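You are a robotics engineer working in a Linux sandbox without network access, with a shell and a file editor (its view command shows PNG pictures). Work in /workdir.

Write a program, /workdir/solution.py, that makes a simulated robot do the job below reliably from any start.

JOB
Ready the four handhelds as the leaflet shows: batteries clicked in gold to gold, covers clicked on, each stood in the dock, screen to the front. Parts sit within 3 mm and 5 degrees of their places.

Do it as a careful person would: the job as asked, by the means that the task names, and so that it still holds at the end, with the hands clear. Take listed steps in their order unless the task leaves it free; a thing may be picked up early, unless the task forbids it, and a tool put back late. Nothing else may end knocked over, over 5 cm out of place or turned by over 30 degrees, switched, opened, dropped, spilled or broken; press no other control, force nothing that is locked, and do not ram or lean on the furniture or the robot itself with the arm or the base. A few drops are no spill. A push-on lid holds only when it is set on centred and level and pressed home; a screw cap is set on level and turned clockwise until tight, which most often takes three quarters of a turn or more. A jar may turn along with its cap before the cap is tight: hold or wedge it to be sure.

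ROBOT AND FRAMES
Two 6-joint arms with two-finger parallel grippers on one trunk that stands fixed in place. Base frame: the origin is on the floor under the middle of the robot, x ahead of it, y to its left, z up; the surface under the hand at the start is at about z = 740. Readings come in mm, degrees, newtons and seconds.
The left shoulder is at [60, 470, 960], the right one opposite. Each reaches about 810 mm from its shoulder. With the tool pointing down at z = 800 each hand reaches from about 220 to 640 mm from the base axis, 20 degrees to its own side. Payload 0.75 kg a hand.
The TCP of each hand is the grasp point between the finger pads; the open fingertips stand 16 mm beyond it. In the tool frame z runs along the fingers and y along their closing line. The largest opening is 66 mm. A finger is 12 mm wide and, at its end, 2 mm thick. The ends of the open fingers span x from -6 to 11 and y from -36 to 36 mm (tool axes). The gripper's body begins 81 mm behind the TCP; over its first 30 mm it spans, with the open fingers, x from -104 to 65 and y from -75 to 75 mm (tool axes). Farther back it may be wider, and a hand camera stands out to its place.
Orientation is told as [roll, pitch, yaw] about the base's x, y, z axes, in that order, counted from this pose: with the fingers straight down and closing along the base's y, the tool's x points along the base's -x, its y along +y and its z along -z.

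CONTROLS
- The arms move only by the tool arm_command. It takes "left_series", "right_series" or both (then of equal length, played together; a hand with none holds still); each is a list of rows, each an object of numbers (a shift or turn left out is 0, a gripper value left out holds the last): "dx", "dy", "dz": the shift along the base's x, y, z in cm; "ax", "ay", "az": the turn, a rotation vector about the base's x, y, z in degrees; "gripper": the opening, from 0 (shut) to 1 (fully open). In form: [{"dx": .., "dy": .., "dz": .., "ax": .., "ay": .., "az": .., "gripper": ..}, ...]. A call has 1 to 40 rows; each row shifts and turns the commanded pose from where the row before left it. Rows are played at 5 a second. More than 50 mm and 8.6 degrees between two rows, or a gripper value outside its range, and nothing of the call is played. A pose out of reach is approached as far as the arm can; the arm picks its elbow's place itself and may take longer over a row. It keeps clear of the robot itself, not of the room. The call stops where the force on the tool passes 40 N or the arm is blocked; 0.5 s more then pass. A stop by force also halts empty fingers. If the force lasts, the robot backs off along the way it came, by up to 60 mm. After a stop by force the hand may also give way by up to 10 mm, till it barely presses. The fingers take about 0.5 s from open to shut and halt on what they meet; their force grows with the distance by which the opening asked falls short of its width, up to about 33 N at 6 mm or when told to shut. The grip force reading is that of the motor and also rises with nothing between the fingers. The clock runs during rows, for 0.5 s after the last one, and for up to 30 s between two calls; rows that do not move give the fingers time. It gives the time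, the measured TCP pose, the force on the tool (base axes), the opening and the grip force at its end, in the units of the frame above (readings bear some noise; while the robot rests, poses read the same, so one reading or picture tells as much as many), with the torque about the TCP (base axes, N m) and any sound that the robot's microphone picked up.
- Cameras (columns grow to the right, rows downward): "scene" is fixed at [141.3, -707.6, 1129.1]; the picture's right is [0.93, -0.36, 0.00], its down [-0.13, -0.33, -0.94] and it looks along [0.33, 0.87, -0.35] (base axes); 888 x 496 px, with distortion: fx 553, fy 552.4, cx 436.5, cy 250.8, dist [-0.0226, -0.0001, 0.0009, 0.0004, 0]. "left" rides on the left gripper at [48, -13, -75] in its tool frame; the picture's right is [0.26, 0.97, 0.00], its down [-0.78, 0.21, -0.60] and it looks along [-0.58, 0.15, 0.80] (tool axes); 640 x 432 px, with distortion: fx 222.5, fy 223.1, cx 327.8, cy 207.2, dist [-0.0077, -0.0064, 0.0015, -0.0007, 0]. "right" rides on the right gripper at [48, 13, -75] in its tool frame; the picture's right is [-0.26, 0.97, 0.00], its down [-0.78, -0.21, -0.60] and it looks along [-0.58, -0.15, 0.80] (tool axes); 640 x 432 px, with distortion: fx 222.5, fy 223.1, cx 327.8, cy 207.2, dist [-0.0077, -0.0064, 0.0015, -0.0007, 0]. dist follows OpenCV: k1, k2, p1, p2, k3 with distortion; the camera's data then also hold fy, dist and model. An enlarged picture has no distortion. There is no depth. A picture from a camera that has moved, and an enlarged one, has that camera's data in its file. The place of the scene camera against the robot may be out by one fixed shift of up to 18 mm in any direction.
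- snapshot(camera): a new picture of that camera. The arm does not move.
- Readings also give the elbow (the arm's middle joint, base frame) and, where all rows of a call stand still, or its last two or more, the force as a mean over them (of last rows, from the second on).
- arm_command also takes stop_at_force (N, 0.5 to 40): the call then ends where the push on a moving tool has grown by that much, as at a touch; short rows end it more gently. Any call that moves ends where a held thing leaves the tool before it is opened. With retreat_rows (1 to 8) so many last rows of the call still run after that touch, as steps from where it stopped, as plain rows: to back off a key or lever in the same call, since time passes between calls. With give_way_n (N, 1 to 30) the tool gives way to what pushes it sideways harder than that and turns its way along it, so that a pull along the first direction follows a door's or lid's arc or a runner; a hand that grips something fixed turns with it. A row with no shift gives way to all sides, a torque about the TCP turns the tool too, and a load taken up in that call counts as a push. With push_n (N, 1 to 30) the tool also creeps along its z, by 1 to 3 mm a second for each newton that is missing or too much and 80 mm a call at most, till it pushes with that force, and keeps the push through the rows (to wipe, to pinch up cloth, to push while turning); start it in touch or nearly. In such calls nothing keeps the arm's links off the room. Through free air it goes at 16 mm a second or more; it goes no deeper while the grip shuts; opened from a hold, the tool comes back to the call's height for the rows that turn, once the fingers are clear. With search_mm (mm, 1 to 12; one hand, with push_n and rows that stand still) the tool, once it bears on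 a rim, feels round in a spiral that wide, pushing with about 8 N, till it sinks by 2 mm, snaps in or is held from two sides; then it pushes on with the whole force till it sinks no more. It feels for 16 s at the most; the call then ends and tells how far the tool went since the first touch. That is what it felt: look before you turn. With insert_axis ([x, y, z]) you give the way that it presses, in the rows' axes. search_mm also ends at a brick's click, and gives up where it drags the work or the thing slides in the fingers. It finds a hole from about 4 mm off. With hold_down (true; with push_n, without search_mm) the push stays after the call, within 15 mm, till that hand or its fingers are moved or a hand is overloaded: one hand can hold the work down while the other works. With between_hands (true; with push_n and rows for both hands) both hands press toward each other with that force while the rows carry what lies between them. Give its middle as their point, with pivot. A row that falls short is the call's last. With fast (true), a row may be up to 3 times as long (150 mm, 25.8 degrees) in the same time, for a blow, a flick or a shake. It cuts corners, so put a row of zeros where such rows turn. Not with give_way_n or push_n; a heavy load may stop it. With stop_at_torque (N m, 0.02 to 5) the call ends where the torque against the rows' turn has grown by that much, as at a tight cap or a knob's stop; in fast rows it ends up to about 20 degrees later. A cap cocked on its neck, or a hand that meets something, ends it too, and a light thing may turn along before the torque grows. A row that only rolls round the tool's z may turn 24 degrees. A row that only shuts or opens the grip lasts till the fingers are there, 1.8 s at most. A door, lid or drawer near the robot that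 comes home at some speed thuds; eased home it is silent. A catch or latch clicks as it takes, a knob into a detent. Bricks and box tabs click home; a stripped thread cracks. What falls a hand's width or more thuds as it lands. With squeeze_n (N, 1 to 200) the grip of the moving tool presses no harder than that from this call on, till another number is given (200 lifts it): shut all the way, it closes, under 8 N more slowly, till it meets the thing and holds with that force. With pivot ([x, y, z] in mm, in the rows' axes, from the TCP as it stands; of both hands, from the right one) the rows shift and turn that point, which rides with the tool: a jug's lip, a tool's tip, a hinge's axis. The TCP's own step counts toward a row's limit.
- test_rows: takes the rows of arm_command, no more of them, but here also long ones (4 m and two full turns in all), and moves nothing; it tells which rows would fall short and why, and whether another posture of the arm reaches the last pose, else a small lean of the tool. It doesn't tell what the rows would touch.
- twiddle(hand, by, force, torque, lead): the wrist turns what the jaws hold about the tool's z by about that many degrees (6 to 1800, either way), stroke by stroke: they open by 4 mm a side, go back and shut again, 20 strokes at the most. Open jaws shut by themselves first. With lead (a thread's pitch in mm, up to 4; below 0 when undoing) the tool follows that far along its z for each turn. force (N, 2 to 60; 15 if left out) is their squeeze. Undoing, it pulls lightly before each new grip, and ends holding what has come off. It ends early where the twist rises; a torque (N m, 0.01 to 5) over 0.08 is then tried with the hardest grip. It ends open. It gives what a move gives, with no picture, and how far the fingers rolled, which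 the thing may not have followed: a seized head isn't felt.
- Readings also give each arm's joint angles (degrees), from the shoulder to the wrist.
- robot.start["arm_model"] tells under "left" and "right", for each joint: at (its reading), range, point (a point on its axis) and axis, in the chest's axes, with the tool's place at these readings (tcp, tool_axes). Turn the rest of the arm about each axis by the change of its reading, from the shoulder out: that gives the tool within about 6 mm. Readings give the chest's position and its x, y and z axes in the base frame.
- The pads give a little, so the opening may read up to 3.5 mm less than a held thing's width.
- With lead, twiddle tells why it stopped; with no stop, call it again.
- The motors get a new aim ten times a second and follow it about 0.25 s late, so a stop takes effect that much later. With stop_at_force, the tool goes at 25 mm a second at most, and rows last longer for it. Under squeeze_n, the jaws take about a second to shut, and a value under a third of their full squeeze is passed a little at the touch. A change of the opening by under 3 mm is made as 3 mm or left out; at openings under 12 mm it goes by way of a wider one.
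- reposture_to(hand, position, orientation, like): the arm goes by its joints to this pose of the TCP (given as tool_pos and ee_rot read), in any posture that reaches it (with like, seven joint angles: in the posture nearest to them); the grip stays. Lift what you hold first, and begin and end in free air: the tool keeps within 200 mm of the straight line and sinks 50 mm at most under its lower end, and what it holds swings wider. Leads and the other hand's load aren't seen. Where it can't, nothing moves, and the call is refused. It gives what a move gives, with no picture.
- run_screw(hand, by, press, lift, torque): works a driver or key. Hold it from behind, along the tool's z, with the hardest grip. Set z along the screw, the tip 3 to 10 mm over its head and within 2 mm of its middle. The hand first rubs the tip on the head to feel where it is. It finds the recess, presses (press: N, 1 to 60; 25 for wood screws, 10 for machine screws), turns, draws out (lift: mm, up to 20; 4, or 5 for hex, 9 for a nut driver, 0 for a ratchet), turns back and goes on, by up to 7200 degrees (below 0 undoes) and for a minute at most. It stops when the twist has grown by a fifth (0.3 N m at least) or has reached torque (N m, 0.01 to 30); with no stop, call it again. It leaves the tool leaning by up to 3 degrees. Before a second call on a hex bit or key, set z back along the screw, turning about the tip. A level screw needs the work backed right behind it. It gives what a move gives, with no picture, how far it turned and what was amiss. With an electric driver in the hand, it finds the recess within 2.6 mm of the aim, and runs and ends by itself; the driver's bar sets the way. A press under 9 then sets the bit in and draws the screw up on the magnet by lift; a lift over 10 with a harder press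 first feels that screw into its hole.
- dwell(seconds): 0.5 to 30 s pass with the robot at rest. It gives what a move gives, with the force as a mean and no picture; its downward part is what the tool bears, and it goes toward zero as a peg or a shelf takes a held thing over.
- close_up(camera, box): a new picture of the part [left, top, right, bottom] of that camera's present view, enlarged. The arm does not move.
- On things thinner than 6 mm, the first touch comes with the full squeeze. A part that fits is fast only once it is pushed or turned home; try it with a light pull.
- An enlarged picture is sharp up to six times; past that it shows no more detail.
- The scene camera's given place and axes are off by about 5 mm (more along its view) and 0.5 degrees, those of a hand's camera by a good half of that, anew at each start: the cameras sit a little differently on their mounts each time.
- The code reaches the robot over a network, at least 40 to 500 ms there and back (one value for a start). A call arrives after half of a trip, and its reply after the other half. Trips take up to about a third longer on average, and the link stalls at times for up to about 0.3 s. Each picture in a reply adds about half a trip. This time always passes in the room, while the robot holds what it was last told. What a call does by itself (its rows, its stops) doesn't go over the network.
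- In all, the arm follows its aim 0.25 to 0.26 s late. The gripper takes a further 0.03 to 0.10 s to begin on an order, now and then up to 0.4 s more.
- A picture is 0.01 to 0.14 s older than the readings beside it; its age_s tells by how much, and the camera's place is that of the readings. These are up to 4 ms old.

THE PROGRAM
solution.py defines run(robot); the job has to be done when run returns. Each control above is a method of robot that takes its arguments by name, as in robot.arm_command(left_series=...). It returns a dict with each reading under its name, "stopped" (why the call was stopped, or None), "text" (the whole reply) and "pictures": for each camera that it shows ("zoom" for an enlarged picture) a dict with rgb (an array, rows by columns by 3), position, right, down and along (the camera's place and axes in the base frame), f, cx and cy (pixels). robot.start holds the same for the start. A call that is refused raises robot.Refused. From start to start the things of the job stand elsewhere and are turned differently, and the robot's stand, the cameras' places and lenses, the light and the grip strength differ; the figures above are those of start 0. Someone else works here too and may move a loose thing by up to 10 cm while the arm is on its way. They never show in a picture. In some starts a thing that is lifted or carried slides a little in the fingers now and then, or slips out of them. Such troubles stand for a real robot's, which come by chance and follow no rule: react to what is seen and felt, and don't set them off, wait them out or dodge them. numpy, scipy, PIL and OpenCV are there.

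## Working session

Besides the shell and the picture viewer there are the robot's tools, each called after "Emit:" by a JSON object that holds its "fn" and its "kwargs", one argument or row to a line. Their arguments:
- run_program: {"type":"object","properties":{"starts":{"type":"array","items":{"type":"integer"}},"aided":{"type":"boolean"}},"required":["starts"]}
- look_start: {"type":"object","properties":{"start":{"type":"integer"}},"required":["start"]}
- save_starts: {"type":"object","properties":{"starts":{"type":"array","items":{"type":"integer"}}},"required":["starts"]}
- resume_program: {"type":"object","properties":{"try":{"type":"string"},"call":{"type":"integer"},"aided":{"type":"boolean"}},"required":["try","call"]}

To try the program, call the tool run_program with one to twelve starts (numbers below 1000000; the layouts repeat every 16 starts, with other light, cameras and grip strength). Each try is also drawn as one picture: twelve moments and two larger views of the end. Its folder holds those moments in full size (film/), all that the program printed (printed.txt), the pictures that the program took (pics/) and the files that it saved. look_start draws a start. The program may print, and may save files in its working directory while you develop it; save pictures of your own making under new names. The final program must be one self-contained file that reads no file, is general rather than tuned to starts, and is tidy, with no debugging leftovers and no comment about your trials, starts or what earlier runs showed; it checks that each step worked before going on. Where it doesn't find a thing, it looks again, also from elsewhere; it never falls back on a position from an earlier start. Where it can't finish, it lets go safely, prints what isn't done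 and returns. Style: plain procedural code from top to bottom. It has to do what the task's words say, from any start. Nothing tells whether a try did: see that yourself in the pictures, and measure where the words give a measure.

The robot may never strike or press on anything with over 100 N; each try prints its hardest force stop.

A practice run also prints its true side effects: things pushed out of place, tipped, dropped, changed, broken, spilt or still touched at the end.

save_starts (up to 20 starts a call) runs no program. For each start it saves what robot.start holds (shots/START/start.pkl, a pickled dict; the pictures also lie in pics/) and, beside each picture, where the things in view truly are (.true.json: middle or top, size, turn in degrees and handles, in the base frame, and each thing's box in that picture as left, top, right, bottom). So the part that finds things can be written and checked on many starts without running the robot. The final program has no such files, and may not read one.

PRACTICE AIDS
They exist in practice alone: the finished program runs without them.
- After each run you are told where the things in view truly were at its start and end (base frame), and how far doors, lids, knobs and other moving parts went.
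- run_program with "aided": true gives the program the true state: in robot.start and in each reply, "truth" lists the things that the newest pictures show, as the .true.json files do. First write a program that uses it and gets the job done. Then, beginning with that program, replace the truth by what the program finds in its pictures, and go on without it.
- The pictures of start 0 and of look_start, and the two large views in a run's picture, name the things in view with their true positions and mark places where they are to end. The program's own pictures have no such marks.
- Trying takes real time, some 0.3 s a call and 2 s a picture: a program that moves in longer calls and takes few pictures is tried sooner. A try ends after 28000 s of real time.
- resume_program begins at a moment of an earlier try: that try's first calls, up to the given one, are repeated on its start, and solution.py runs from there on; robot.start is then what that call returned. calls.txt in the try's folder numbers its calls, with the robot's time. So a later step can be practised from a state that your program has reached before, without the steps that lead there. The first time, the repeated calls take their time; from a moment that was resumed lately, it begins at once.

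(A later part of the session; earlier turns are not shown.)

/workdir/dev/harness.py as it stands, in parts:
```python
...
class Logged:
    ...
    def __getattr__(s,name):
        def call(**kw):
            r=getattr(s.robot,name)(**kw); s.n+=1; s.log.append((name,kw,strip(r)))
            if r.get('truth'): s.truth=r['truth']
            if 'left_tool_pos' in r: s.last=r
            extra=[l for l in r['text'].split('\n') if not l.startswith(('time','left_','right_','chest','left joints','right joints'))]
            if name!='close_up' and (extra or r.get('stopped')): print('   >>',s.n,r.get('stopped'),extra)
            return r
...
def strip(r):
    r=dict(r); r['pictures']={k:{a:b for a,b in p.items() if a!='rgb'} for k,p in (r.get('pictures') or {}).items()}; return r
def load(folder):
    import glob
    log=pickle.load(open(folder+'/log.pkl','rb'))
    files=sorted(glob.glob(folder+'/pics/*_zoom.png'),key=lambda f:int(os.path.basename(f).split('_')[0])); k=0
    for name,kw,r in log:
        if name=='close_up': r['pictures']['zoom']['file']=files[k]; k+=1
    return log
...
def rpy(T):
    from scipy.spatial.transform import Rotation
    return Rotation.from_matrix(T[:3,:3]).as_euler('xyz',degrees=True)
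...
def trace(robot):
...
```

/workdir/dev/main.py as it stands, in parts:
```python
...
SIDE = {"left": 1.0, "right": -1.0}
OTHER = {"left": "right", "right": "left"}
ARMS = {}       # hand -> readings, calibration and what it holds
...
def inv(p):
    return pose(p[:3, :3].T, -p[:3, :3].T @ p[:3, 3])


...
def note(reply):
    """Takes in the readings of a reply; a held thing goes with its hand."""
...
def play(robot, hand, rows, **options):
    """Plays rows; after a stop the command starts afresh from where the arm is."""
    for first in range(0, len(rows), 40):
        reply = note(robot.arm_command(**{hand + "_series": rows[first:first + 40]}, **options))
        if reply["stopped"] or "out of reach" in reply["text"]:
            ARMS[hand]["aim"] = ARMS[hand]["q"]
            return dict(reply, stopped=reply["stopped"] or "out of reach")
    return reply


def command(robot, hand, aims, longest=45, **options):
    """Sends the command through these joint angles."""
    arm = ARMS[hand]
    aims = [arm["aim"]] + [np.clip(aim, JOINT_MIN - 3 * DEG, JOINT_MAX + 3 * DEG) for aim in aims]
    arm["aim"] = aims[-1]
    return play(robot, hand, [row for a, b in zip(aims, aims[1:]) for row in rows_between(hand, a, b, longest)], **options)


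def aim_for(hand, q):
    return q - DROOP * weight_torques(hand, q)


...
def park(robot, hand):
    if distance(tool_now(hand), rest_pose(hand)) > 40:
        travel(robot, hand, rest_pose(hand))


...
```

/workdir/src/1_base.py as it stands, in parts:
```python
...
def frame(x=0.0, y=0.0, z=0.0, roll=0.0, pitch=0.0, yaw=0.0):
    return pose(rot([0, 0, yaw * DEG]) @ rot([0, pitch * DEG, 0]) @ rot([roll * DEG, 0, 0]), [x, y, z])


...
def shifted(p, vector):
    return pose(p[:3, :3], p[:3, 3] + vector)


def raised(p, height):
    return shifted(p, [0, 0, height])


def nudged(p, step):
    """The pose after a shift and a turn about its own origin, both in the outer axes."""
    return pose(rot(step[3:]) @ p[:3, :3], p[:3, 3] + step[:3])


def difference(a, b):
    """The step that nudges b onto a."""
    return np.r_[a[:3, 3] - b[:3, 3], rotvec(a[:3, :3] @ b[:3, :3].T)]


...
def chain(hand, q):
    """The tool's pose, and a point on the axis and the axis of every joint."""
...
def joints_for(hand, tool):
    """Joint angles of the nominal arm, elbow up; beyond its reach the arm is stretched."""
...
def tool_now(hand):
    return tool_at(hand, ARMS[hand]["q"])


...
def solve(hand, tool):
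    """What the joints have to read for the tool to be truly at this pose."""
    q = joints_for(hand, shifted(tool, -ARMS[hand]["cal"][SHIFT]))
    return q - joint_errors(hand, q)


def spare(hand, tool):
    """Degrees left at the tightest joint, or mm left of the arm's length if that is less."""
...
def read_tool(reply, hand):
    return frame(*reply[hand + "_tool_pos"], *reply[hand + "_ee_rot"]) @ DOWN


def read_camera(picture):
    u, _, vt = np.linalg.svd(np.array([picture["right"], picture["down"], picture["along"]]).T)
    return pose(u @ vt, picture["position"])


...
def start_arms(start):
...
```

```bash
cd /workdir && tail -n 42 runs/018_start9/trace.txt | cut -c1-260 | sed 's/  */ /g'; grep '>>' runs/018_start9/trace.txt | cut -c1-330
```

```text
fit_part @71 t=155 left battery[244.8 230.4 750.7] handheld[340.2 20.7 750. ] [ 0. 6. 12.] [0. 0. 0.]
 see #73 battery [] 103/0.94 moved [-0.1 0.3 -4.5] [ 3.9 -0.3 -0.3] at [338. 31.5 781.6] [ 4.5 -0.5 -88.2] true [341.0, 34.0, 781.0] yaw -88.0 tilt 4
 see #73 handheld [] 90/0.99 moved [-0.4 -0.4 0.7] [ 0.3 -0. -0. ] at [339.8 21.1 750.7] [ 0.3 -0. -88.6] true [343.0, 23.0, 750.0] yaw -88.0 tilt 0
 approach (19, 12, 8) [-2. 0.7 0.6 0.1 -0. -0.4] F [-6.2 9.1 0.1]
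 see #77 battery [] 104/0.95 moved [ 0. -0.1 -0.4] [0.3 0.4 0.1] at [343.4 21.1 776.7] [ 0.6 0.7 -88.7] true [347.0, 23.0, 777.0] yaw -88.0 tilt 1
 see #77 handheld [] 109/1.00 moved [-0.1 0.1 0. ] [-0.1 -0. -0. ] at [339.9 21.2 750.7] [ 0.1 -0.1 -88.6] true [343.0, 23.0, 750.0] yaw -88.0 tilt 0
 approach (5, 2.5, 0) [-0.1 1.2 -0.4 0.2 0.4 0. ] F [-4.7 7.5 1.3]
 >> 81 None ['the left tool went since the first touch: [9.0, 1.1, -0.2]']
False [-8. 9.6 10.3] [ 0.7 10.5 0.5]
release @81 t=191 left
 >> 82 None ['heard: snap']
 see #85 handheld ['battery'] 213/1.00 moved [-7.7 11.4 -0.2] [ 0.1 -0.1 1.4] at [351.1 29.1 750.5] [ 0.2 -0.1 -87.2] true [354.0, 31.0, 750.0] yaw -87.0 tilt 0
move_part @85 t=196 battery
pick @85 t=196 left battery[514.3 269.8 747. ] [ 0. -6.6 15.3] [180. -20. 90.]
 see #88 battery [] 116/0.95 moved [-1. -0.7 -0.3] [ 0.1 -0.3 0.1] at [513.3 270.3 746.7] [ 0.1 -0.3 -63.4] true [514.0, 273.0, 747.0] yaw -63.0 tilt 0
 approach (36, 24) [-0.8 3.1 0. -0. 0.1 0.1] F [-5. 4.9 2.5]
 see #91 battery [] 110/0.95 moved [-0. 0.1 0.5] [0.1 0. 0. ] at [513.3 270.4 747.2] [ 0.2 -0.3 -63.4] true [514.0, 273.0, 747.0] yaw -63.0 tilt 0
 approach (14, 7, 3, 0) [ 3.3 -2.3 1.8 -0.2 -0.7 -0. ] F [-0.4 -0.2 2.4]
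 see #98 battery [] 97/0.94 moved [3.7 0.3 0.3] [ 0. 0.6 -0.3] at [518.8 269.6 747.3] [ 1. -1.1 -64.4] true [520.0, 272.0, 747.0] yaw -64.0 tilt 1
fit_part @98 t=214 left battery[518.8 269.6 747.3] handheld[303.6 -65.1 750. ] [ 0. 6. 12.] [0. 0. 0.]
 >> 99 stopped in row 10 (left hand): the arm was blocked (hand on something outside); the commanded pose is now the measured one ['stops so far: 1', 'stopped in row 10 (left hand): the arm was blocked (hand on something outside); the commanded pose is now t
Traceback (most recent call last):
 File "solution.py", line 11, in run
 while M.things(kind): M.move_part(robot,kind)
 ~~~~~~~~~~~^^^^^^^^^^^^
 File "/workdir/dev/harness.py", line 78, in g
 return f(robot,*a,**k)
 File "/workdir/dev/main.py", line 1037, in move_part
 fit_part(robot, hand, part, handheld, place)
 ~~~~~~~~^^^^^^^^^^^^^^^^^^^^^^^^^^^^^^^^^^^^
 File "/workdir/dev/harness.py", line 78, in g
 return f(robot,*a,**k)
 File "/workdir/dev/main.py", line 1020, in fit_part
 bring(robot, hand, handheld, seat, {"battery": 6, "cover": 10}[part["kind"]])
 ~~~~~^^^^^^^^^^^^^^^^^^^^^^^^^^^^^^^^^^^^^^^^^^^^^^^^^^^^^^^^^^^^^^^^^^^^^^^^
 File "/workdir/dev/main.py", line 1007, in bring
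 travel(robot, hand, raised(handheld["pose"] @ place @ arm["grasp"], gap + 30))
 ~~~~~~^^^^^^^^^^^^^^^^^^^^^^^^^^^^^^^^^^^^^^^^^^^^^^^^^^^^^^^^^^^^^^^^^^^^^^^^
 File "/workdir/dev/main.py", line 712, in travel
 raise Mishap(f"the {hand} hand was stopped on its way: {reply['stopped']}")
main.Mishap: the left hand was stopped on its way: stopped in row 10 (left hand): the arm was blocked (hand on something outside); the commanded pose is now the measured one

   >> 54 None ['the left tool went since the first touch: [-10.2, -1.8, -0.2]']
   >> 55 None ['heard: snap']
   >> 81 None ['the left tool went since the first touch: [9.0, 1.1, -0.2]']
   >> 82 None ['heard: snap']
   >> 99 stopped in row 10 (left hand): the arm was blocked (hand on something outside); the commanded pose is now the measured one ['stops so far: 1', 'stopped in row 10 (left hand): the arm was blocked (hand on something outside); the commanded pose is now the measured one']
```

```bash
cd /workdir/dev && cat > j6.py <<'E'
from harness import *
np.set_printoptions(precision=2,suppress=True,linewidth=220,sign=' ',floatmode='fixed')
log=pickle.load(open(sys.argv[1]+'/log.pkl','rb')); M.start_arms(log[0][2]); a,b=map(int,sys.argv[2:4])
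C={h:M.chain(h,M.ARMS[h]['aim'])[0] for h in M.SIDE}; pq={}; pc={}
for n,(name,kw,r) in enumerate(log):
    if name=='close_up':
        h=kw['camera']; q=M.joints_for(h,M.read_camera(r['pictures']['zoom'])@M.inv(M.ARMS[h]['mount']))
        if a<=n<=b: print(n,'pic      dq',(q-pq[h])[:3]/M.DEG)
        pq[h]=q; continue
    if name!='arm_command': continue
    h='left' if 'left_series' in kw else 'right'
    for row in kw[h+'_series']: C[h]=M.nudged(C[h],np.array([row.get(k,0) for k in M.ROW_KEYS])*np.repeat([10,M.DEG],3))
    q=M.joints_for(h,M.read_tool(r,h)); c=M.joints_for(h,C[h])
    if a<=n<=b and h in pq: print(n,'%2d %.1f'%(len(kw[h+'_series']),r['time']),'dc',(c-pc[h])[:3]/M.DEG,'dq',(q-pq[h])[:3]/M.DEG,'lag',(c-M.aim_for(h,q))[:3]/M.DEG,'F',r[h+'_force'],'push' if 'push_n' in kw else '',bool(r['stopped']))
    pq[h]=q; pc[h]=c
    if r['stopped']: C[h]=M.chain(h,q)[0]; pc[h]=q
E
python3 j6.py ../runs/018_start1 32 72; python3 j6.py ../runs/018_start9 44 60
```

```text
32  2 64.9 dc [ 0.00  0.00  0.00] dq [-0.15 -0.42  0.54] lag [-0.87 -0.65  0.35] F [1.3, -1.4, 1.1]  False
33 10 67.5 dc [ 49.81  28.08   9.80] dq [ 48.35  27.59   9.27] lag [ 0.59  0.14  0.74] F [-0.2, -0.4, 2.6]  False
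34 pic      dq [-0.05  0.05  0.05]
35  1 68.6 dc [ 0.41  3.66  0.98] dq [ 0.49  3.58  1.07] lag [ 0.56  0.20  0.58] F [1.7, -0.5, 1.8]  False
36  1 69.5 dc [ 0.09  2.23  0.30] dq [ 0.24  2.59  0.18] lag [ 0.42 -0.15  0.69] F [0.6, -0.4, 2.2]  False
37 pic      dq [-0.05 -0.07  0.10]
38  1 70.5 dc [ 0.02  1.65  0.16] dq [ 0.05  1.82 -0.10] lag [ 0.43 -0.24  0.83] F [1.0, -1.4, 2.2]  False
39  1 71.5 dc [-0.01  1.22  0.24] dq [ 0.06  1.24  0.30] lag [ 0.37 -0.25  0.76] F [0.7, -1.3, 2.1]  False
40  1 72.3 dc [-0.05  0.72  0.04] dq [-0.04  0.56  0.27] lag [ 0.35 -0.09  0.52] F [-0.2, 1.2, 2.8]  False
41  1 73.2 dc [-0.03  0.71 -0.13] dq [ 0.04  0.75 -0.03] lag [ 0.28 -0.13  0.41] F [-1.8, 2.0, 2.4]  False
42  2 74.9 dc [ 0.00  0.00  0.00] dq [ 0.00  0.06  0.00] lag [ 0.28 -0.19  0.41] F [-2.3, 2.5, 3.7]  False
43  2 76.0 dc [-0.28 -4.04 -0.64] dq [-0.01 -3.03 -0.02] lag [ 0.01 -1.22 -0.19] F [0.9, 0.7, -5.0]  False
44 pic      dq [-0.04 -0.18  0.11]
45 29 82.7 dc [ 13.66  18.08 -41.95] dq [ 13.33  17.08 -41.38] lag [ 0.38  0.41 -0.74] F [-3.9, 7.4, 0.4]  False
46 pic      dq [ 0.06 -0.26  0.44]
47  1 83.8 dc [ 0.30  1.47 -0.30] dq [ 0.31  1.75 -0.81] lag [ 0.32  0.39 -0.68] F [-3.4, 7.1, 1.2]  False
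48  1 84.6 dc [ 0.10  0.71  0.28] dq [ 0.05  0.55 -0.10] lag [ 0.37  0.56 -0.30] F [-1.5, 3.7, 0.7]  False
49  1 85.4 dc [ 0.07  0.65  0.40] dq [ 0.12  0.75  0.02] lag [ 0.31  0.46  0.08] F [-0.2, -0.7, 1.9]  False
50 pic      dq [ 0.07 -0.26  0.44]
51  1 86.5 dc [-0.28  0.49  0.24] dq [-0.07  0.71 -0.46] lag [ 0.02  0.49  0.34] F [0.0, -0.8, 2.3]  False
52  1 87.3 dc [-0.24  0.16  0.55] dq [ 0.00  0.26  0.47] lag [-0.22  0.39  0.42] F [0.3, -1.9, 1.3]  False
53  1 88.2 dc [-0.24  0.12  0.26] dq [-0.20 -0.02  0.53] lag [-0.26  0.53  0.15] F [0.5, -2.1, 0.6]  False
54  8 93.0 dc [ 0.00  0.00  0.00] dq [-0.10  0.40  0.67] lag [-0.16  0.13 -0.53] F [-1.9, 2.3, -0.5] push True
55  1 93.9 dc [ 0.00 -1.03 -0.30] dq [ 0.03  0.01 -0.05] lag [-0.03  0.23  0.07] F [1.4, -0.9, -6.7]  False
56  2 95.9 dc [ 0.00  0.00  0.00] dq [-0.00  0.04 -0.04] lag [-0.03  0.20  0.10] F [-1.5, 1.9, -0.5]  False
57  4 97.3 dc [ 0.03 -5.24 -1.25] dq [-0.07 -5.20 -0.92] lag [ 0.07  0.13 -0.20] F [-1.3, -0.3, -3.4]  False
58 pic      dq [ 0.08 -0.30  0.47]
59  2 99.2 dc [ 0.00  0.00  0.00] dq [-0.09  0.21 -0.47] lag [ 0.08  0.22 -0.19] F [-1.2, -0.3, -3.7]  False
60 33 106.5 dc [-58.52 -27.17  47.90] dq [-56.88 -27.73  45.42] lag [-1.57  0.19  2.20] F [4.4, -0.4, -2.0]  False
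61 pic      dq [-0.11 -0.00  0.07]
62  1 107.5 dc [-0.77  4.79  2.17] dq [-0.55  3.47  2.11] lag [-1.68  1.53  2.15] F [0.7, -0.5, 3.9]  False
63  1 108.3 dc [-0.42  3.56  0.75] dq [-0.20  3.21  0.91] lag [-1.90  1.90  1.97] F [0.6, -1.0, 1.8]  False
64 pic      dq [-0.11  0.03  0.02]
65  1 109.4 dc [-0.17  2.41  0.10] dq [-0.47  2.27  0.20] lag [-1.48  2.02  1.82] F [2.0, -1.2, 3.3]  False
66  1 110.2 dc [ 0.14  1.72 -0.04] dq [-0.05  1.71  0.29] lag [-1.30  2.04  1.48] F [1.2, -0.4, 3.5]  False
67  1 111.0 dc [ 0.17  0.87 -0.24] dq [-0.03  1.15 -0.03] lag [-1.10  1.76  1.26] F [-1.8, -1.0, 1.6]  False
68  1 111.8 dc [ 0.19  0.44 -0.22] dq [ 0.03  0.20  0.05] lag [-0.94  2.00  0.99] F [-1.6, 0.0, 1.8]  False
69  2 113.6 dc [ 0.00  0.00  0.00] dq [ 0.14  0.12 -0.13] lag [-1.08  1.88  1.11] F [-3.2, 1.6, 3.6]  False
70  3 114.8 dc [ 1.08 -6.77 -1.31] dq [ 0.94 -5.22 -1.13] lag [-0.94  0.30  0.97] F [-1.8, 0.7, -5.2]  False
71 pic      dq [-0.10 -0.09 -0.05]
72  8 117.3 dc [ 44.02  13.77 -34.84] dq [ 43.28  14.43 -35.86] lag [-0.10  0.15  2.17] F [-5.1, 4.9, 0.7]  False
44 pic      dq [ 0.27 -0.01  0.06]
45 26 106.4 dc [ 32.70  10.26 -27.07] dq [ 32.15   9.19 -26.99] lag [ 0.23  0.25 -0.25] F [-3.3, 6.1, 0.4]  False
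46 pic      dq [-0.02 -0.01 -0.01]
47  1 108.4 dc [ 0.32  0.82  0.60] dq [ 0.25  0.97 -0.05] lag [ 0.32  0.12  0.41] F [-3.1, 4.5, 1.2]  False
48  1 109.6 dc [ 0.16  0.70  0.74] dq [ 0.30  0.53  0.47] lag [ 0.18  0.29  0.68] F [0.7, -1.4, 1.2]  False
49  1 110.9 dc [-0.03  0.58  0.47] dq [ 0.03  0.78  0.40] lag [ 0.11  0.10  0.74] F [0.1, 0.5, 2.5]  False
50 pic      dq [-0.02  0.01  0.02]
51  1 113.0 dc [ 0.02  0.13  0.20] dq [-0.00  0.11  0.25] lag [ 0.15  0.11  0.68] F [1.1, -0.6, 2.2]  False
52  1 114.4 dc [ 0.02  0.28  0.07] dq [-0.00  0.18  0.14] lag [ 0.18  0.21  0.61] F [1.0, -0.5, 1.7]  False
53  1 115.6 dc [ 0.02  0.38  0.01] dq [ 0.05  0.32  0.06] lag [ 0.16  0.27  0.57] F [0.9, -1.2, 3.1]  False
54  8 132.4 dc [ 0.00  0.00  0.00] dq [ 1.19 -0.63  2.75] lag [-1.04  0.88 -2.19] F [1.8, -7.8, 10.8] push False
55  1 133.7 dc [ 1.04 -0.63  2.22] dq [ 0.08 -0.90  2.37] lag [-0.08  1.13 -2.35] F [4.5, -4.1, 14.7]  False
56  2 135.4 dc [ 0.00  0.00  0.00] dq [ 0.17  0.15  0.29] lag [-0.25  0.98 -2.64] F [3.1, -2.7, 11.1]  False
57  3 137.0 dc [ 0.25 -6.42  1.53] dq [ 0.22 -4.84  2.62] lag [-0.22 -0.65 -3.71] F [4.6, -4.9, -3.3]  False
58 pic      dq [-0.01 -0.07  0.12]
59  2 139.8 dc [ 0.00  0.00  0.00] dq [ 0.04 -0.00 -0.09] lag [-0.25 -0.58 -3.73] F [4.3, -3.5, -4.2]  False
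60 12 143.3 dc [ -3.28 -14.26  25.57] dq [ -2.97 -13.72  24.82] lag [-0.56 -1.47 -3.06] F [3.3, -4.9, -3.6]  False
```

```bash
cd /workdir && cat > solution.py <<'E'
import sys; sys.path.insert(0,'/workdir/dev')
from harness import *
D=M.DEG
W=np.radians([.25,.45,.45,.05,.05,.15])
def ctl(robot,h,goal,gaps,mode):
    arm=M.ARMS[h]; out=[]
    for gap in gaps:
        e=M.difference(M.raised(goal,gap),M.tool_now(h)); g={'A':.65,'B':.85,'C':1,'E':.85}[mode]
        st=g*e; st[2]=min(e[2],0)
        dq=M.solve(h,M.nudged(M.tool_now(h),st))-arm['q']; base=M.aim_for(h,arm['q']); lag=arm['aim']-base
        if mode=='A': L=lag
        elif mode=='B':
            ramp=np.clip(dq/(.2*D),-1,1); s=np.sign(dq)
            L=np.where(lag*s>0,np.maximum(lag*s,.7*W)*ramp,.7*W*ramp); L[1]=lag[1] if lag[1]>0 else 0; L[3:]=lag[3:]
        elif mode=='E':
            ramp=np.clip(dq/(.12*D),-1,1); s=np.sign(dq)
            L=np.where(lag*s>0,np.maximum(lag*s,W)*np.clip(.5+dq*s/(.2*D),0,1)*s,W*ramp); L[1]=lag[1]; L[3:]=lag[3:]
        else:
            L=W*np.tanh(dq/(.3*D))*1.2; L[1]=lag[1]; L[3:]=lag[3:]
        q0=arm['q']; M.command(robot,h,[base+L+dq])
        out.append((q0,lag,L+dq,arm['q']-q0,M.difference(M.tool_now(h),M.raised(goal,gap)),arm['force']))
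    return out
def run(robot):
    robot=Logged(robot); trace(robot); res=[]
    M.start_arms(robot.start); rng=np.random.default_rng(1)
    for h in M.SIDE:
        M.park(robot,M.OTHER[h]); s=M.SIDE[h]
        for k in range(10):
            while True:
                G=M.frame(rng.uniform(240,400),s*rng.uniform(-60,300),830,yaw=rng.uniform(-20,20)+180*rng.integers(2))@M.frame(pitch=rng.choice([0,0,10,-10]))@M.DOWN
                if M.spare(h,G)>10: break
            for mode in 'ABCE':
                S=M.shifted(G,[0,s*120,60]); a=M.aim_for(h,M.solve(h,S)); T=M.chain(h,a)[0]; M.ARMS[h]['aim']=a
                M.note(robot.reposture_to(hand=h,position=list(T[:3,3]),orientation=list(rpy(T@M.DOWN)),like=list(np.insert(a/D,2,0))))
                M.command(robot,h,[M.aim_for(h,M.solve(h,M.shifted(G,[*rng.normal(0,1.5,2),36])))])
                res.append((h,mode,ctl(robot,h,G,(24,17,12,8,5,2.5,0,-4),mode)))
    pickle.dump(res,open('res.pkl','wb'))
E
```

```text
(no output)
```

Emit:
{"fn": "run_program", "kwargs": {
  "starts": [1,9]
}}

```text
start 1: the program crashed; ended at 3 s after 2 calls; force stops 0; side effects: none; picture: runs/019_start1/film.png
truly, at the start (base frame, mm): charging dock middle [492.0, -13.0, 771.0], turned -98.0 degrees; handheld middle [283.0, 168.0, 750.0], turned -82.0 degrees; handheld middle [268.0, 69.0, 750.0], turned -97.0 degrees; handheld middle [267.0, -26.0, 750.0], turned -99.0 degrees; handheld middle [310.0, -139.0, 750.0], turned -91.0 degrees; battery middle [468.0, 310.0, 747.0], turned -147.0 degrees; battery cover middle [229.0, -252.0, 746.0], turned -73.0 degrees; battery middle [244.0, 254.0, 747.0], turned 115.0 degrees; battery cover middle [252.0, -338.0, 746.0], turned -74.0 degrees; battery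 middle [284.0, 331.0, 747.0], turned 124.0 degrees; battery cover middle [348.0, -226.0, 746.0], turned -89.0 degrees; battery middle [274.0, 429.0, 747.0], turned -49.0 degrees; battery cover middle [487.0, -328.0, 746.0], turned 40.0 degrees; leaflet middle [731.0, 87.0, 873.0], turned -78.0 degrees
truly, at the end (base frame, mm): charging dock middle [492.0, -13.0, 771.0], turned -98.0 degrees; handheld middle [283.0, 168.0, 750.0], turned -82.0 degrees; handheld middle [268.0, 69.0, 750.0], turned -97.0 degrees; handheld middle [267.0, -26.0, 750.0], turned -99.0 degrees; handheld middle [310.0, -139.0, 750.0], turned -91.0 degrees; battery middle [468.0, 310.0, 747.0], turned -147.0 degrees; battery cover middle [229.0, -252.0, 746.0], turned -73.0 degrees; battery middle [244.0, 254.0, 747.0], turned 115.0 degrees; battery cover middle [252.0, -338.0, 746.0], turned -74.0 degrees; battery middle [284.0, 331.0, 747.0], turned 124.0 degrees; battery cover middle [348.0, -226.0, 746.0], turned -89.0 degrees; battery middle [274.0, 429.0, 747.0], turned -49.0 degrees; battery cover middle [487.0, -328.0, 746.0], turned 40.0 degrees; leaflet middle [731.0, 87.0, 873.0], turned -78.0 degrees
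Traceback (most recent call last):
  File "solution.py", line 34, in run
    M.note(robot.reposture_to(hand=h,position=list(T[:3,3]),orientation=list(rpy(T@M.DOWN)),like=list(np.insert(a/D,2,0))))
           ~~~~~~~~~~~~~~~~~~^^^^^^^^^^^^^^^^^^^^^^^^^^^^^^^^^^^^^^^^^^^^^^^^^^^^^^^^^^^^^^^^^^^^^^^^^^^^^^^^^^^^^^^^^^^^^
  File "/workdir/dev/harness.py", line 12, in call
    r=getattr(s.robot,name)(**kw); s.n+=1; s.log.append((name,kw,strip(r)))
Refused: it found no way there; nothing moved

start 9: the program crashed; ended at 3 s after 2 calls; force stops 0; side effects: none; picture: runs/019_start9/film.png
truly, at the start (base frame, mm): charging dock middle [513.0, -15.0, 771.0], turned -83.0 degrees; handheld middle [318.0, 117.0, 750.0], turned -101.0 degrees; handheld middle [343.0, 23.0, 750.0], turned -88.0 degrees; handheld middle [307.0, -63.0, 750.0], turned -99.0 degrees; handheld middle [303.0, -180.0, 750.0], turned -101.0 degrees; battery middle [255.0, 221.0, 747.0], turned 172.0 degrees; battery cover middle [302.0, -280.0, 746.0], turned 83.0 degrees; battery middle [369.0, 221.0, 747.0], turned 167.0 degrees; battery cover middle [282.0, -401.0, 746.0], turned -56.0 degrees; battery middle [514.0, 273.0, 747.0], turned -63.0 degrees; battery cover middle [556.0, -276.0, 746.0], turned -164.0 degrees; battery middle [380.0, 355.0, 747.0], turned 99.0 degrees; battery cover middle [510.0, -433.0, 746.0], turned -85.0 degrees
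truly, at the end (base frame, mm): charging dock middle [513.0, -15.0, 771.0], turned -83.0 degrees; handheld middle [318.0, 117.0, 750.0], turned -101.0 degrees; handheld middle [343.0, 23.0, 750.0], turned -88.0 degrees; handheld middle [307.0, -63.0, 750.0], turned -99.0 degrees; handheld middle [303.0, -180.0, 750.0], turned -101.0 degrees; battery middle [255.0, 221.0, 747.0], turned 172.0 degrees; battery cover middle [302.0, -280.0, 746.0], turned 83.0 degrees; battery middle [369.0, 221.0, 747.0], turned 167.0 degrees; battery cover middle [282.0, -401.0, 746.0], turned -56.0 degrees; battery middle [514.0, 273.0, 747.0], turned -63.0 degrees; battery cover middle [556.0, -276.0, 746.0], turned -164.0 degrees; battery middle [380.0, 355.0, 747.0], turned 99.0 degrees; battery cover middle [510.0, -433.0, 746.0], turned -85.0 degrees
Traceback (most recent call last):
  File "solution.py", line 34, in run
    M.note(robot.reposture_to(hand=h,position=list(T[:3,3]),orientation=list(rpy(T@M.DOWN)),like=list(np.insert(a/D,2,0))))
           ~~~~~~~~~~~~~~~~~~^^^^^^^^^^^^^^^^^^^^^^^^^^^^^^^^^^^^^^^^^^^^^^^^^^^^^^^^^^^^^^^^^^^^^^^^^^^^^^^^^^^^^^^^^^^^^
  File "/workdir/dev/harness.py", line 12, in call
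    r=getattr(s.robot,name)(**kw); s.n+=1; s.log.append((name,kw,strip(r)))
Refused: it found no way there; nothing moved
```

```bash
cd /workdir && python3 - <<'E'
s=open('solution.py').read()
s=s.replace("if M.spare(h,G)>10: break","if min(M.spare(h,G),M.spare(h,M.shifted(G,[0,s*120,60])))>10: break")
s=s.replace("T=M.chain(h,a)[0]; M.ARMS[h]['aim']=a\n                M.note(robot.reposture_to(hand=h,position=list(T[:3,3]),orientation=list(rpy(T@M.DOWN)),like=list(np.insert(a/D,2,0))))",
"T=M.chain(h,a)[0]; M.command(robot,h,[a])\n                if mode=='A':\n                    try: M.note(robot.reposture_to(hand=h,position=list(T[:3,3]),orientation=list(rpy(T@M.DOWN)),like=list(np.insert(a/D,2,0))))\n                    except robot.Refused as e: say(h,a/D,e)")
open('solution.py','w').write(s)
E
cat > dev/j7.py <<'E'
import pickle,sys,numpy as np
np.set_printoptions(precision=2,suppress=True,linewidth=200)
for f in sys.argv[1:]:
    R=pickle.load(open(f+'/res.pkl','rb')); print(f)
    for m in sorted({r[1] for r in R}):
        e=np.array([[o[4] for o in r[2]] for r in R if r[1]==m]); d=np.hypot(e[...,0],e[...,1])
        print(m,'lateral rms',np.sqrt((d**2).mean(0)),'max',d.max(0)[-3:],'z',e[...,2].std(0)[-3:],'rot',np.degrees(np.abs(e[:,-2,3:]).max(0)))
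E
```

```text
(no output)
```

Emit:
{"fn": "run_program", "kwargs": {
  "starts": [1,9]
}}

```text
start 1: the program ran to its end; ended at 827 s after 822 calls; force stops 0; side effects: none; picture: runs/020_start1/film.png
truly, at the start (base frame, mm): charging dock middle [492.0, -13.0, 771.0], turned -98.0 degrees; handheld middle [283.0, 168.0, 750.0], turned -82.0 degrees; handheld middle [268.0, 69.0, 750.0], turned -97.0 degrees; handheld middle [267.0, -26.0, 750.0], turned -99.0 degrees; handheld middle [310.0, -139.0, 750.0], turned -91.0 degrees; battery middle [468.0, 310.0, 747.0], turned -147.0 degrees; battery cover middle [229.0, -252.0, 746.0], turned -73.0 degrees; battery middle [244.0, 254.0, 747.0], turned 115.0 degrees; battery cover middle [252.0, -338.0, 746.0], turned -74.0 degrees; battery middle [284.0, 331.0, 747.0], turned 124.0 degrees; battery cover middle [348.0, -226.0, 746.0], turned -89.0 degrees; battery middle [274.0, 429.0, 747.0], turned -49.0 degrees; battery cover middle [487.0, -328.0, 746.0], turned 40.0 degrees; leaflet middle [731.0, 87.0, 873.0], turned -78.0 degrees
truly, at the end (base frame, mm): charging dock middle [492.0, -13.0, 771.0], turned -98.0 degrees; handheld middle [283.0, 168.0, 750.0], turned -82.0 degrees; handheld middle [268.0, 69.0, 750.0], turned -97.0 degrees; handheld middle [267.0, -26.0, 750.0], turned -99.0 degrees; handheld middle [310.0, -139.0, 750.0], turned -91.0 degrees; battery middle [468.0, 310.0, 747.0], turned -147.0 degrees; battery cover middle [229.0, -252.0, 746.0], turned -73.0 degrees; battery middle [244.0, 254.0, 747.0], turned 115.0 degrees; battery cover middle [252.0, -338.0, 746.0], turned -74.0 degrees; battery middle [284.0, 331.0, 747.0], turned 124.0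 degrees; battery cover middle [348.0, -226.0, 746.0], turned -89.0 degrees; battery middle [274.0, 429.0, 747.0], turned -49.0 degrees; battery cover middle [487.0, -328.0, 746.0], turned 40.0 degrees

start 9: the program ran to its end; ended at 1157 s after 822 calls; force stops 0; side effects: none; picture: runs/020_start9/film.png
truly, at the start (base frame, mm): charging dock middle [513.0, -15.0, 771.0], turned -83.0 degrees; handheld middle [318.0, 117.0, 750.0], turned -101.0 degrees; handheld middle [343.0, 23.0, 750.0], turned -88.0 degrees; handheld middle [307.0, -63.0, 750.0], turned -99.0 degrees; handheld middle [303.0, -180.0, 750.0], turned -101.0 degrees; battery middle [255.0, 221.0, 747.0], turned 172.0 degrees; battery cover middle [302.0, -280.0, 746.0], turned 83.0 degrees; battery middle [369.0, 221.0, 747.0], turned 167.0 degrees; battery cover middle [282.0, -401.0, 746.0], turned -56.0 degrees; battery middle [514.0, 273.0, 747.0], turned -63.0 degrees; battery cover middle [556.0, -276.0, 746.0], turned -164.0 degrees; battery middle [380.0, 355.0, 747.0], turned 99.0 degrees; battery cover middle [510.0, -433.0, 746.0], turned -85.0 degrees
truly, at the end (base frame, mm): charging dock middle [513.0, -15.0, 771.0], turned -83.0 degrees; handheld middle [318.0, 117.0, 750.0], turned -101.0 degrees; handheld middle [343.0, 23.0, 750.0], turned -88.0 degrees; handheld middle [307.0, -63.0, 750.0], turned -99.0 degrees; handheld middle [303.0, -180.0, 750.0], turned -101.0 degrees; battery middle [255.0, 221.0, 747.0], turned 172.0 degrees; battery cover middle [302.0, -280.0, 746.0], turned 83.0 degrees; battery middle [369.0, 221.0, 747.0], turned 167.0 degrees; battery cover middle [282.0, -401.0, 746.0], turned -56.0 degrees; battery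 middle [514.0, 273.0, 747.0], turned -63.0 degrees; battery middle [380.0, 355.0, 747.0], turned 99.0 degrees; battery cover middle [510.0, -433.0, 746.0], turned -85.0 degrees
```

```bash
cd /workdir && python3 dev/j7.py runs/020_start1 runs/020_start9; cat runs/020_start*/trace.txt | cut -c1-200 | head
```

```text
runs/020_start1
A lateral rms [2.87 2.74 2.73 1.56 1.08 1.14 1.19 1.3 ] max [2.28 3.3  3.08] z [0.92 0.8  1.39] rot [0.52 0.62 0.37]
B lateral rms [1.78 1.59 1.49 1.29 1.18 1.08 1.04 0.96] max [1.72 2.21 1.6 ] z [0.59 0.75 0.89] rot [0.38 0.4  0.41]
C lateral rms [1.94 1.72 1.5  1.26 1.05 1.4  1.16 1.49] max [2.33 2.25 3.53] z [0.83 0.81 1.33] rot [0.31 0.51 0.4 ]
E lateral rms [1.4  2.17 1.81 1.6  1.34 1.25 1.4  1.41] max [2.96 2.44 3.02] z [1.3  1.22 1.01] rot [0.64 0.5  0.4 ]
runs/020_start9
A lateral rms [3.03 2.47 2.62 2.25 2.03 1.62 1.49 1.32] max [3.34 4.08 2.35] z [1.82 1.28 0.78] rot [1.04 0.48 0.44]
B lateral rms [2.22 1.37 1.48 1.21 1.44 1.26 1.19 1.37] max [2.33 2.33 3.06] z [0.96 1.13 1.25] rot [0.71 0.3  0.27]
C lateral rms [2.83 2.59 1.9  1.65 1.46 1.34 1.22 1.5 ] max [2.59 2.48 2.65] z [1.3  1.11 1.51] rot [0.48 0.51 0.45]
E lateral rms [2.32 2.56 2.14 1.6  1.68 1.58 1.28 1.89] max [4.05 4.65 5.31] z [1.04 1.35 1.33] rot [0.73 0.48 0.45]
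```

```bash
cd /workdir && wc -l src/* && sed -n '/^def note/,/^def rest_pose/p' src/3_motion.py | head -5 && python3 - <<'E'
import pickle,numpy as np
np.set_printoptions(precision=2,suppress=True,linewidth=200)
for f in ('runs/020_start1','runs/020_start9'):
    R=pickle.load(open(f+'/res.pkl','rb'))
    for h in ('left','right'):
      for j in (0,2):
        X=np.degrees([[o[2][j],o[3][j]] for r in R if r[0]==h for o in r[2][2:]])
        bins=np.arange(-1.2,1.21,.2)*(1 if j else .6); k=np.digitize(X[:,0],bins)
        print(f[-7:],h,j,' '.join('%.2f:%.2f/%.2f'%(X[k==i,0].mean(),X[k==i,1].mean(),X[k==i,1].std()) for i in range(len(bins)+1) if (k==i).sum()>5))
E
```

```text
  322 src/1_base.py
  260 src/2_vision.py
  179 src/3_motion.py
   86 src/4_survey.py
   87 src/5_plan.py
  109 src/6_steps.py
 1043 total
def note(reply):
    """Takes in the readings of a reply; a held thing goes with its hand."""
    take_readings(reply)
    for hand, arm in ARMS.items():
        if arm["held"]:
_start1 left 0 -0.39:-0.06/0.06 -0.28:-0.07/0.04 -0.18:-0.01/0.04 -0.07:0.00/0.03 0.05:0.01/0.03 0.17:0.01/0.03 0.29:0.02/0.05 0.42:0.08/0.08
_start1 left 2 -0.53:-0.00/0.04 -0.27:-0.02/0.06 -0.08:0.01/0.05 0.12:0.01/0.06 0.31:0.08/0.10 0.50:0.15/0.12 0.67:0.27/0.19 0.88:0.46/0.17 1.10:0.56/0.14
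_start1 right 0 -0.39:-0.07/0.06 -0.28:-0.02/0.03 -0.18:-0.00/0.04 -0.06:-0.00/0.03 0.06:0.01/0.03 0.18:0.02/0.04 0.30:0.05/0.04
_start1 right 2 -0.53:-0.12/0.19 -0.29:-0.08/0.16 -0.11:0.03/0.18 0.11:0.01/0.10 0.30:0.11/0.11 0.49:0.25/0.27 0.70:0.33/0.20 0.89:0.41/0.26 1.07:0.55/0.22
_start9 left 0 -0.42:-0.05/0.06 -0.29:-0.02/0.05 -0.18:-0.01/0.03 -0.05:-0.01/0.04 0.05:0.00/0.04 0.17:0.01/0.03 0.29:0.04/0.03
_start9 left 2 -0.69:-0.18/0.15 -0.50:-0.04/0.12 -0.29:0.01/0.05 -0.08:0.00/0.06 0.12:0.03/0.09 0.31:0.12/0.15 0.50:0.25/0.22 0.70:0.34/0.21 0.88:0.48/0.21 1.26:0.54/0.21
_start9 right 0 -0.42:-0.08/0.06 -0.27:-0.03/0.05 -0.17:-0.01/0.03 -0.06:-0.01/0.03 0.05:-0.00/0.03 0.18:0.02/0.03 0.31:0.03/0.06 0.42:0.04/0.10
_start9 right 2 -0.67:-0.12/0.20 -0.50:-0.09/0.12 -0.31:-0.05/0.18 -0.11:0.06/0.17 0.12:0.07/0.13 0.30:0.07/0.17 0.52:0.18/0.20 0.68:0.31/0.20 0.87:0.34/0.28 1.07:0.51/0.13 1.66:0.74/0.55
```

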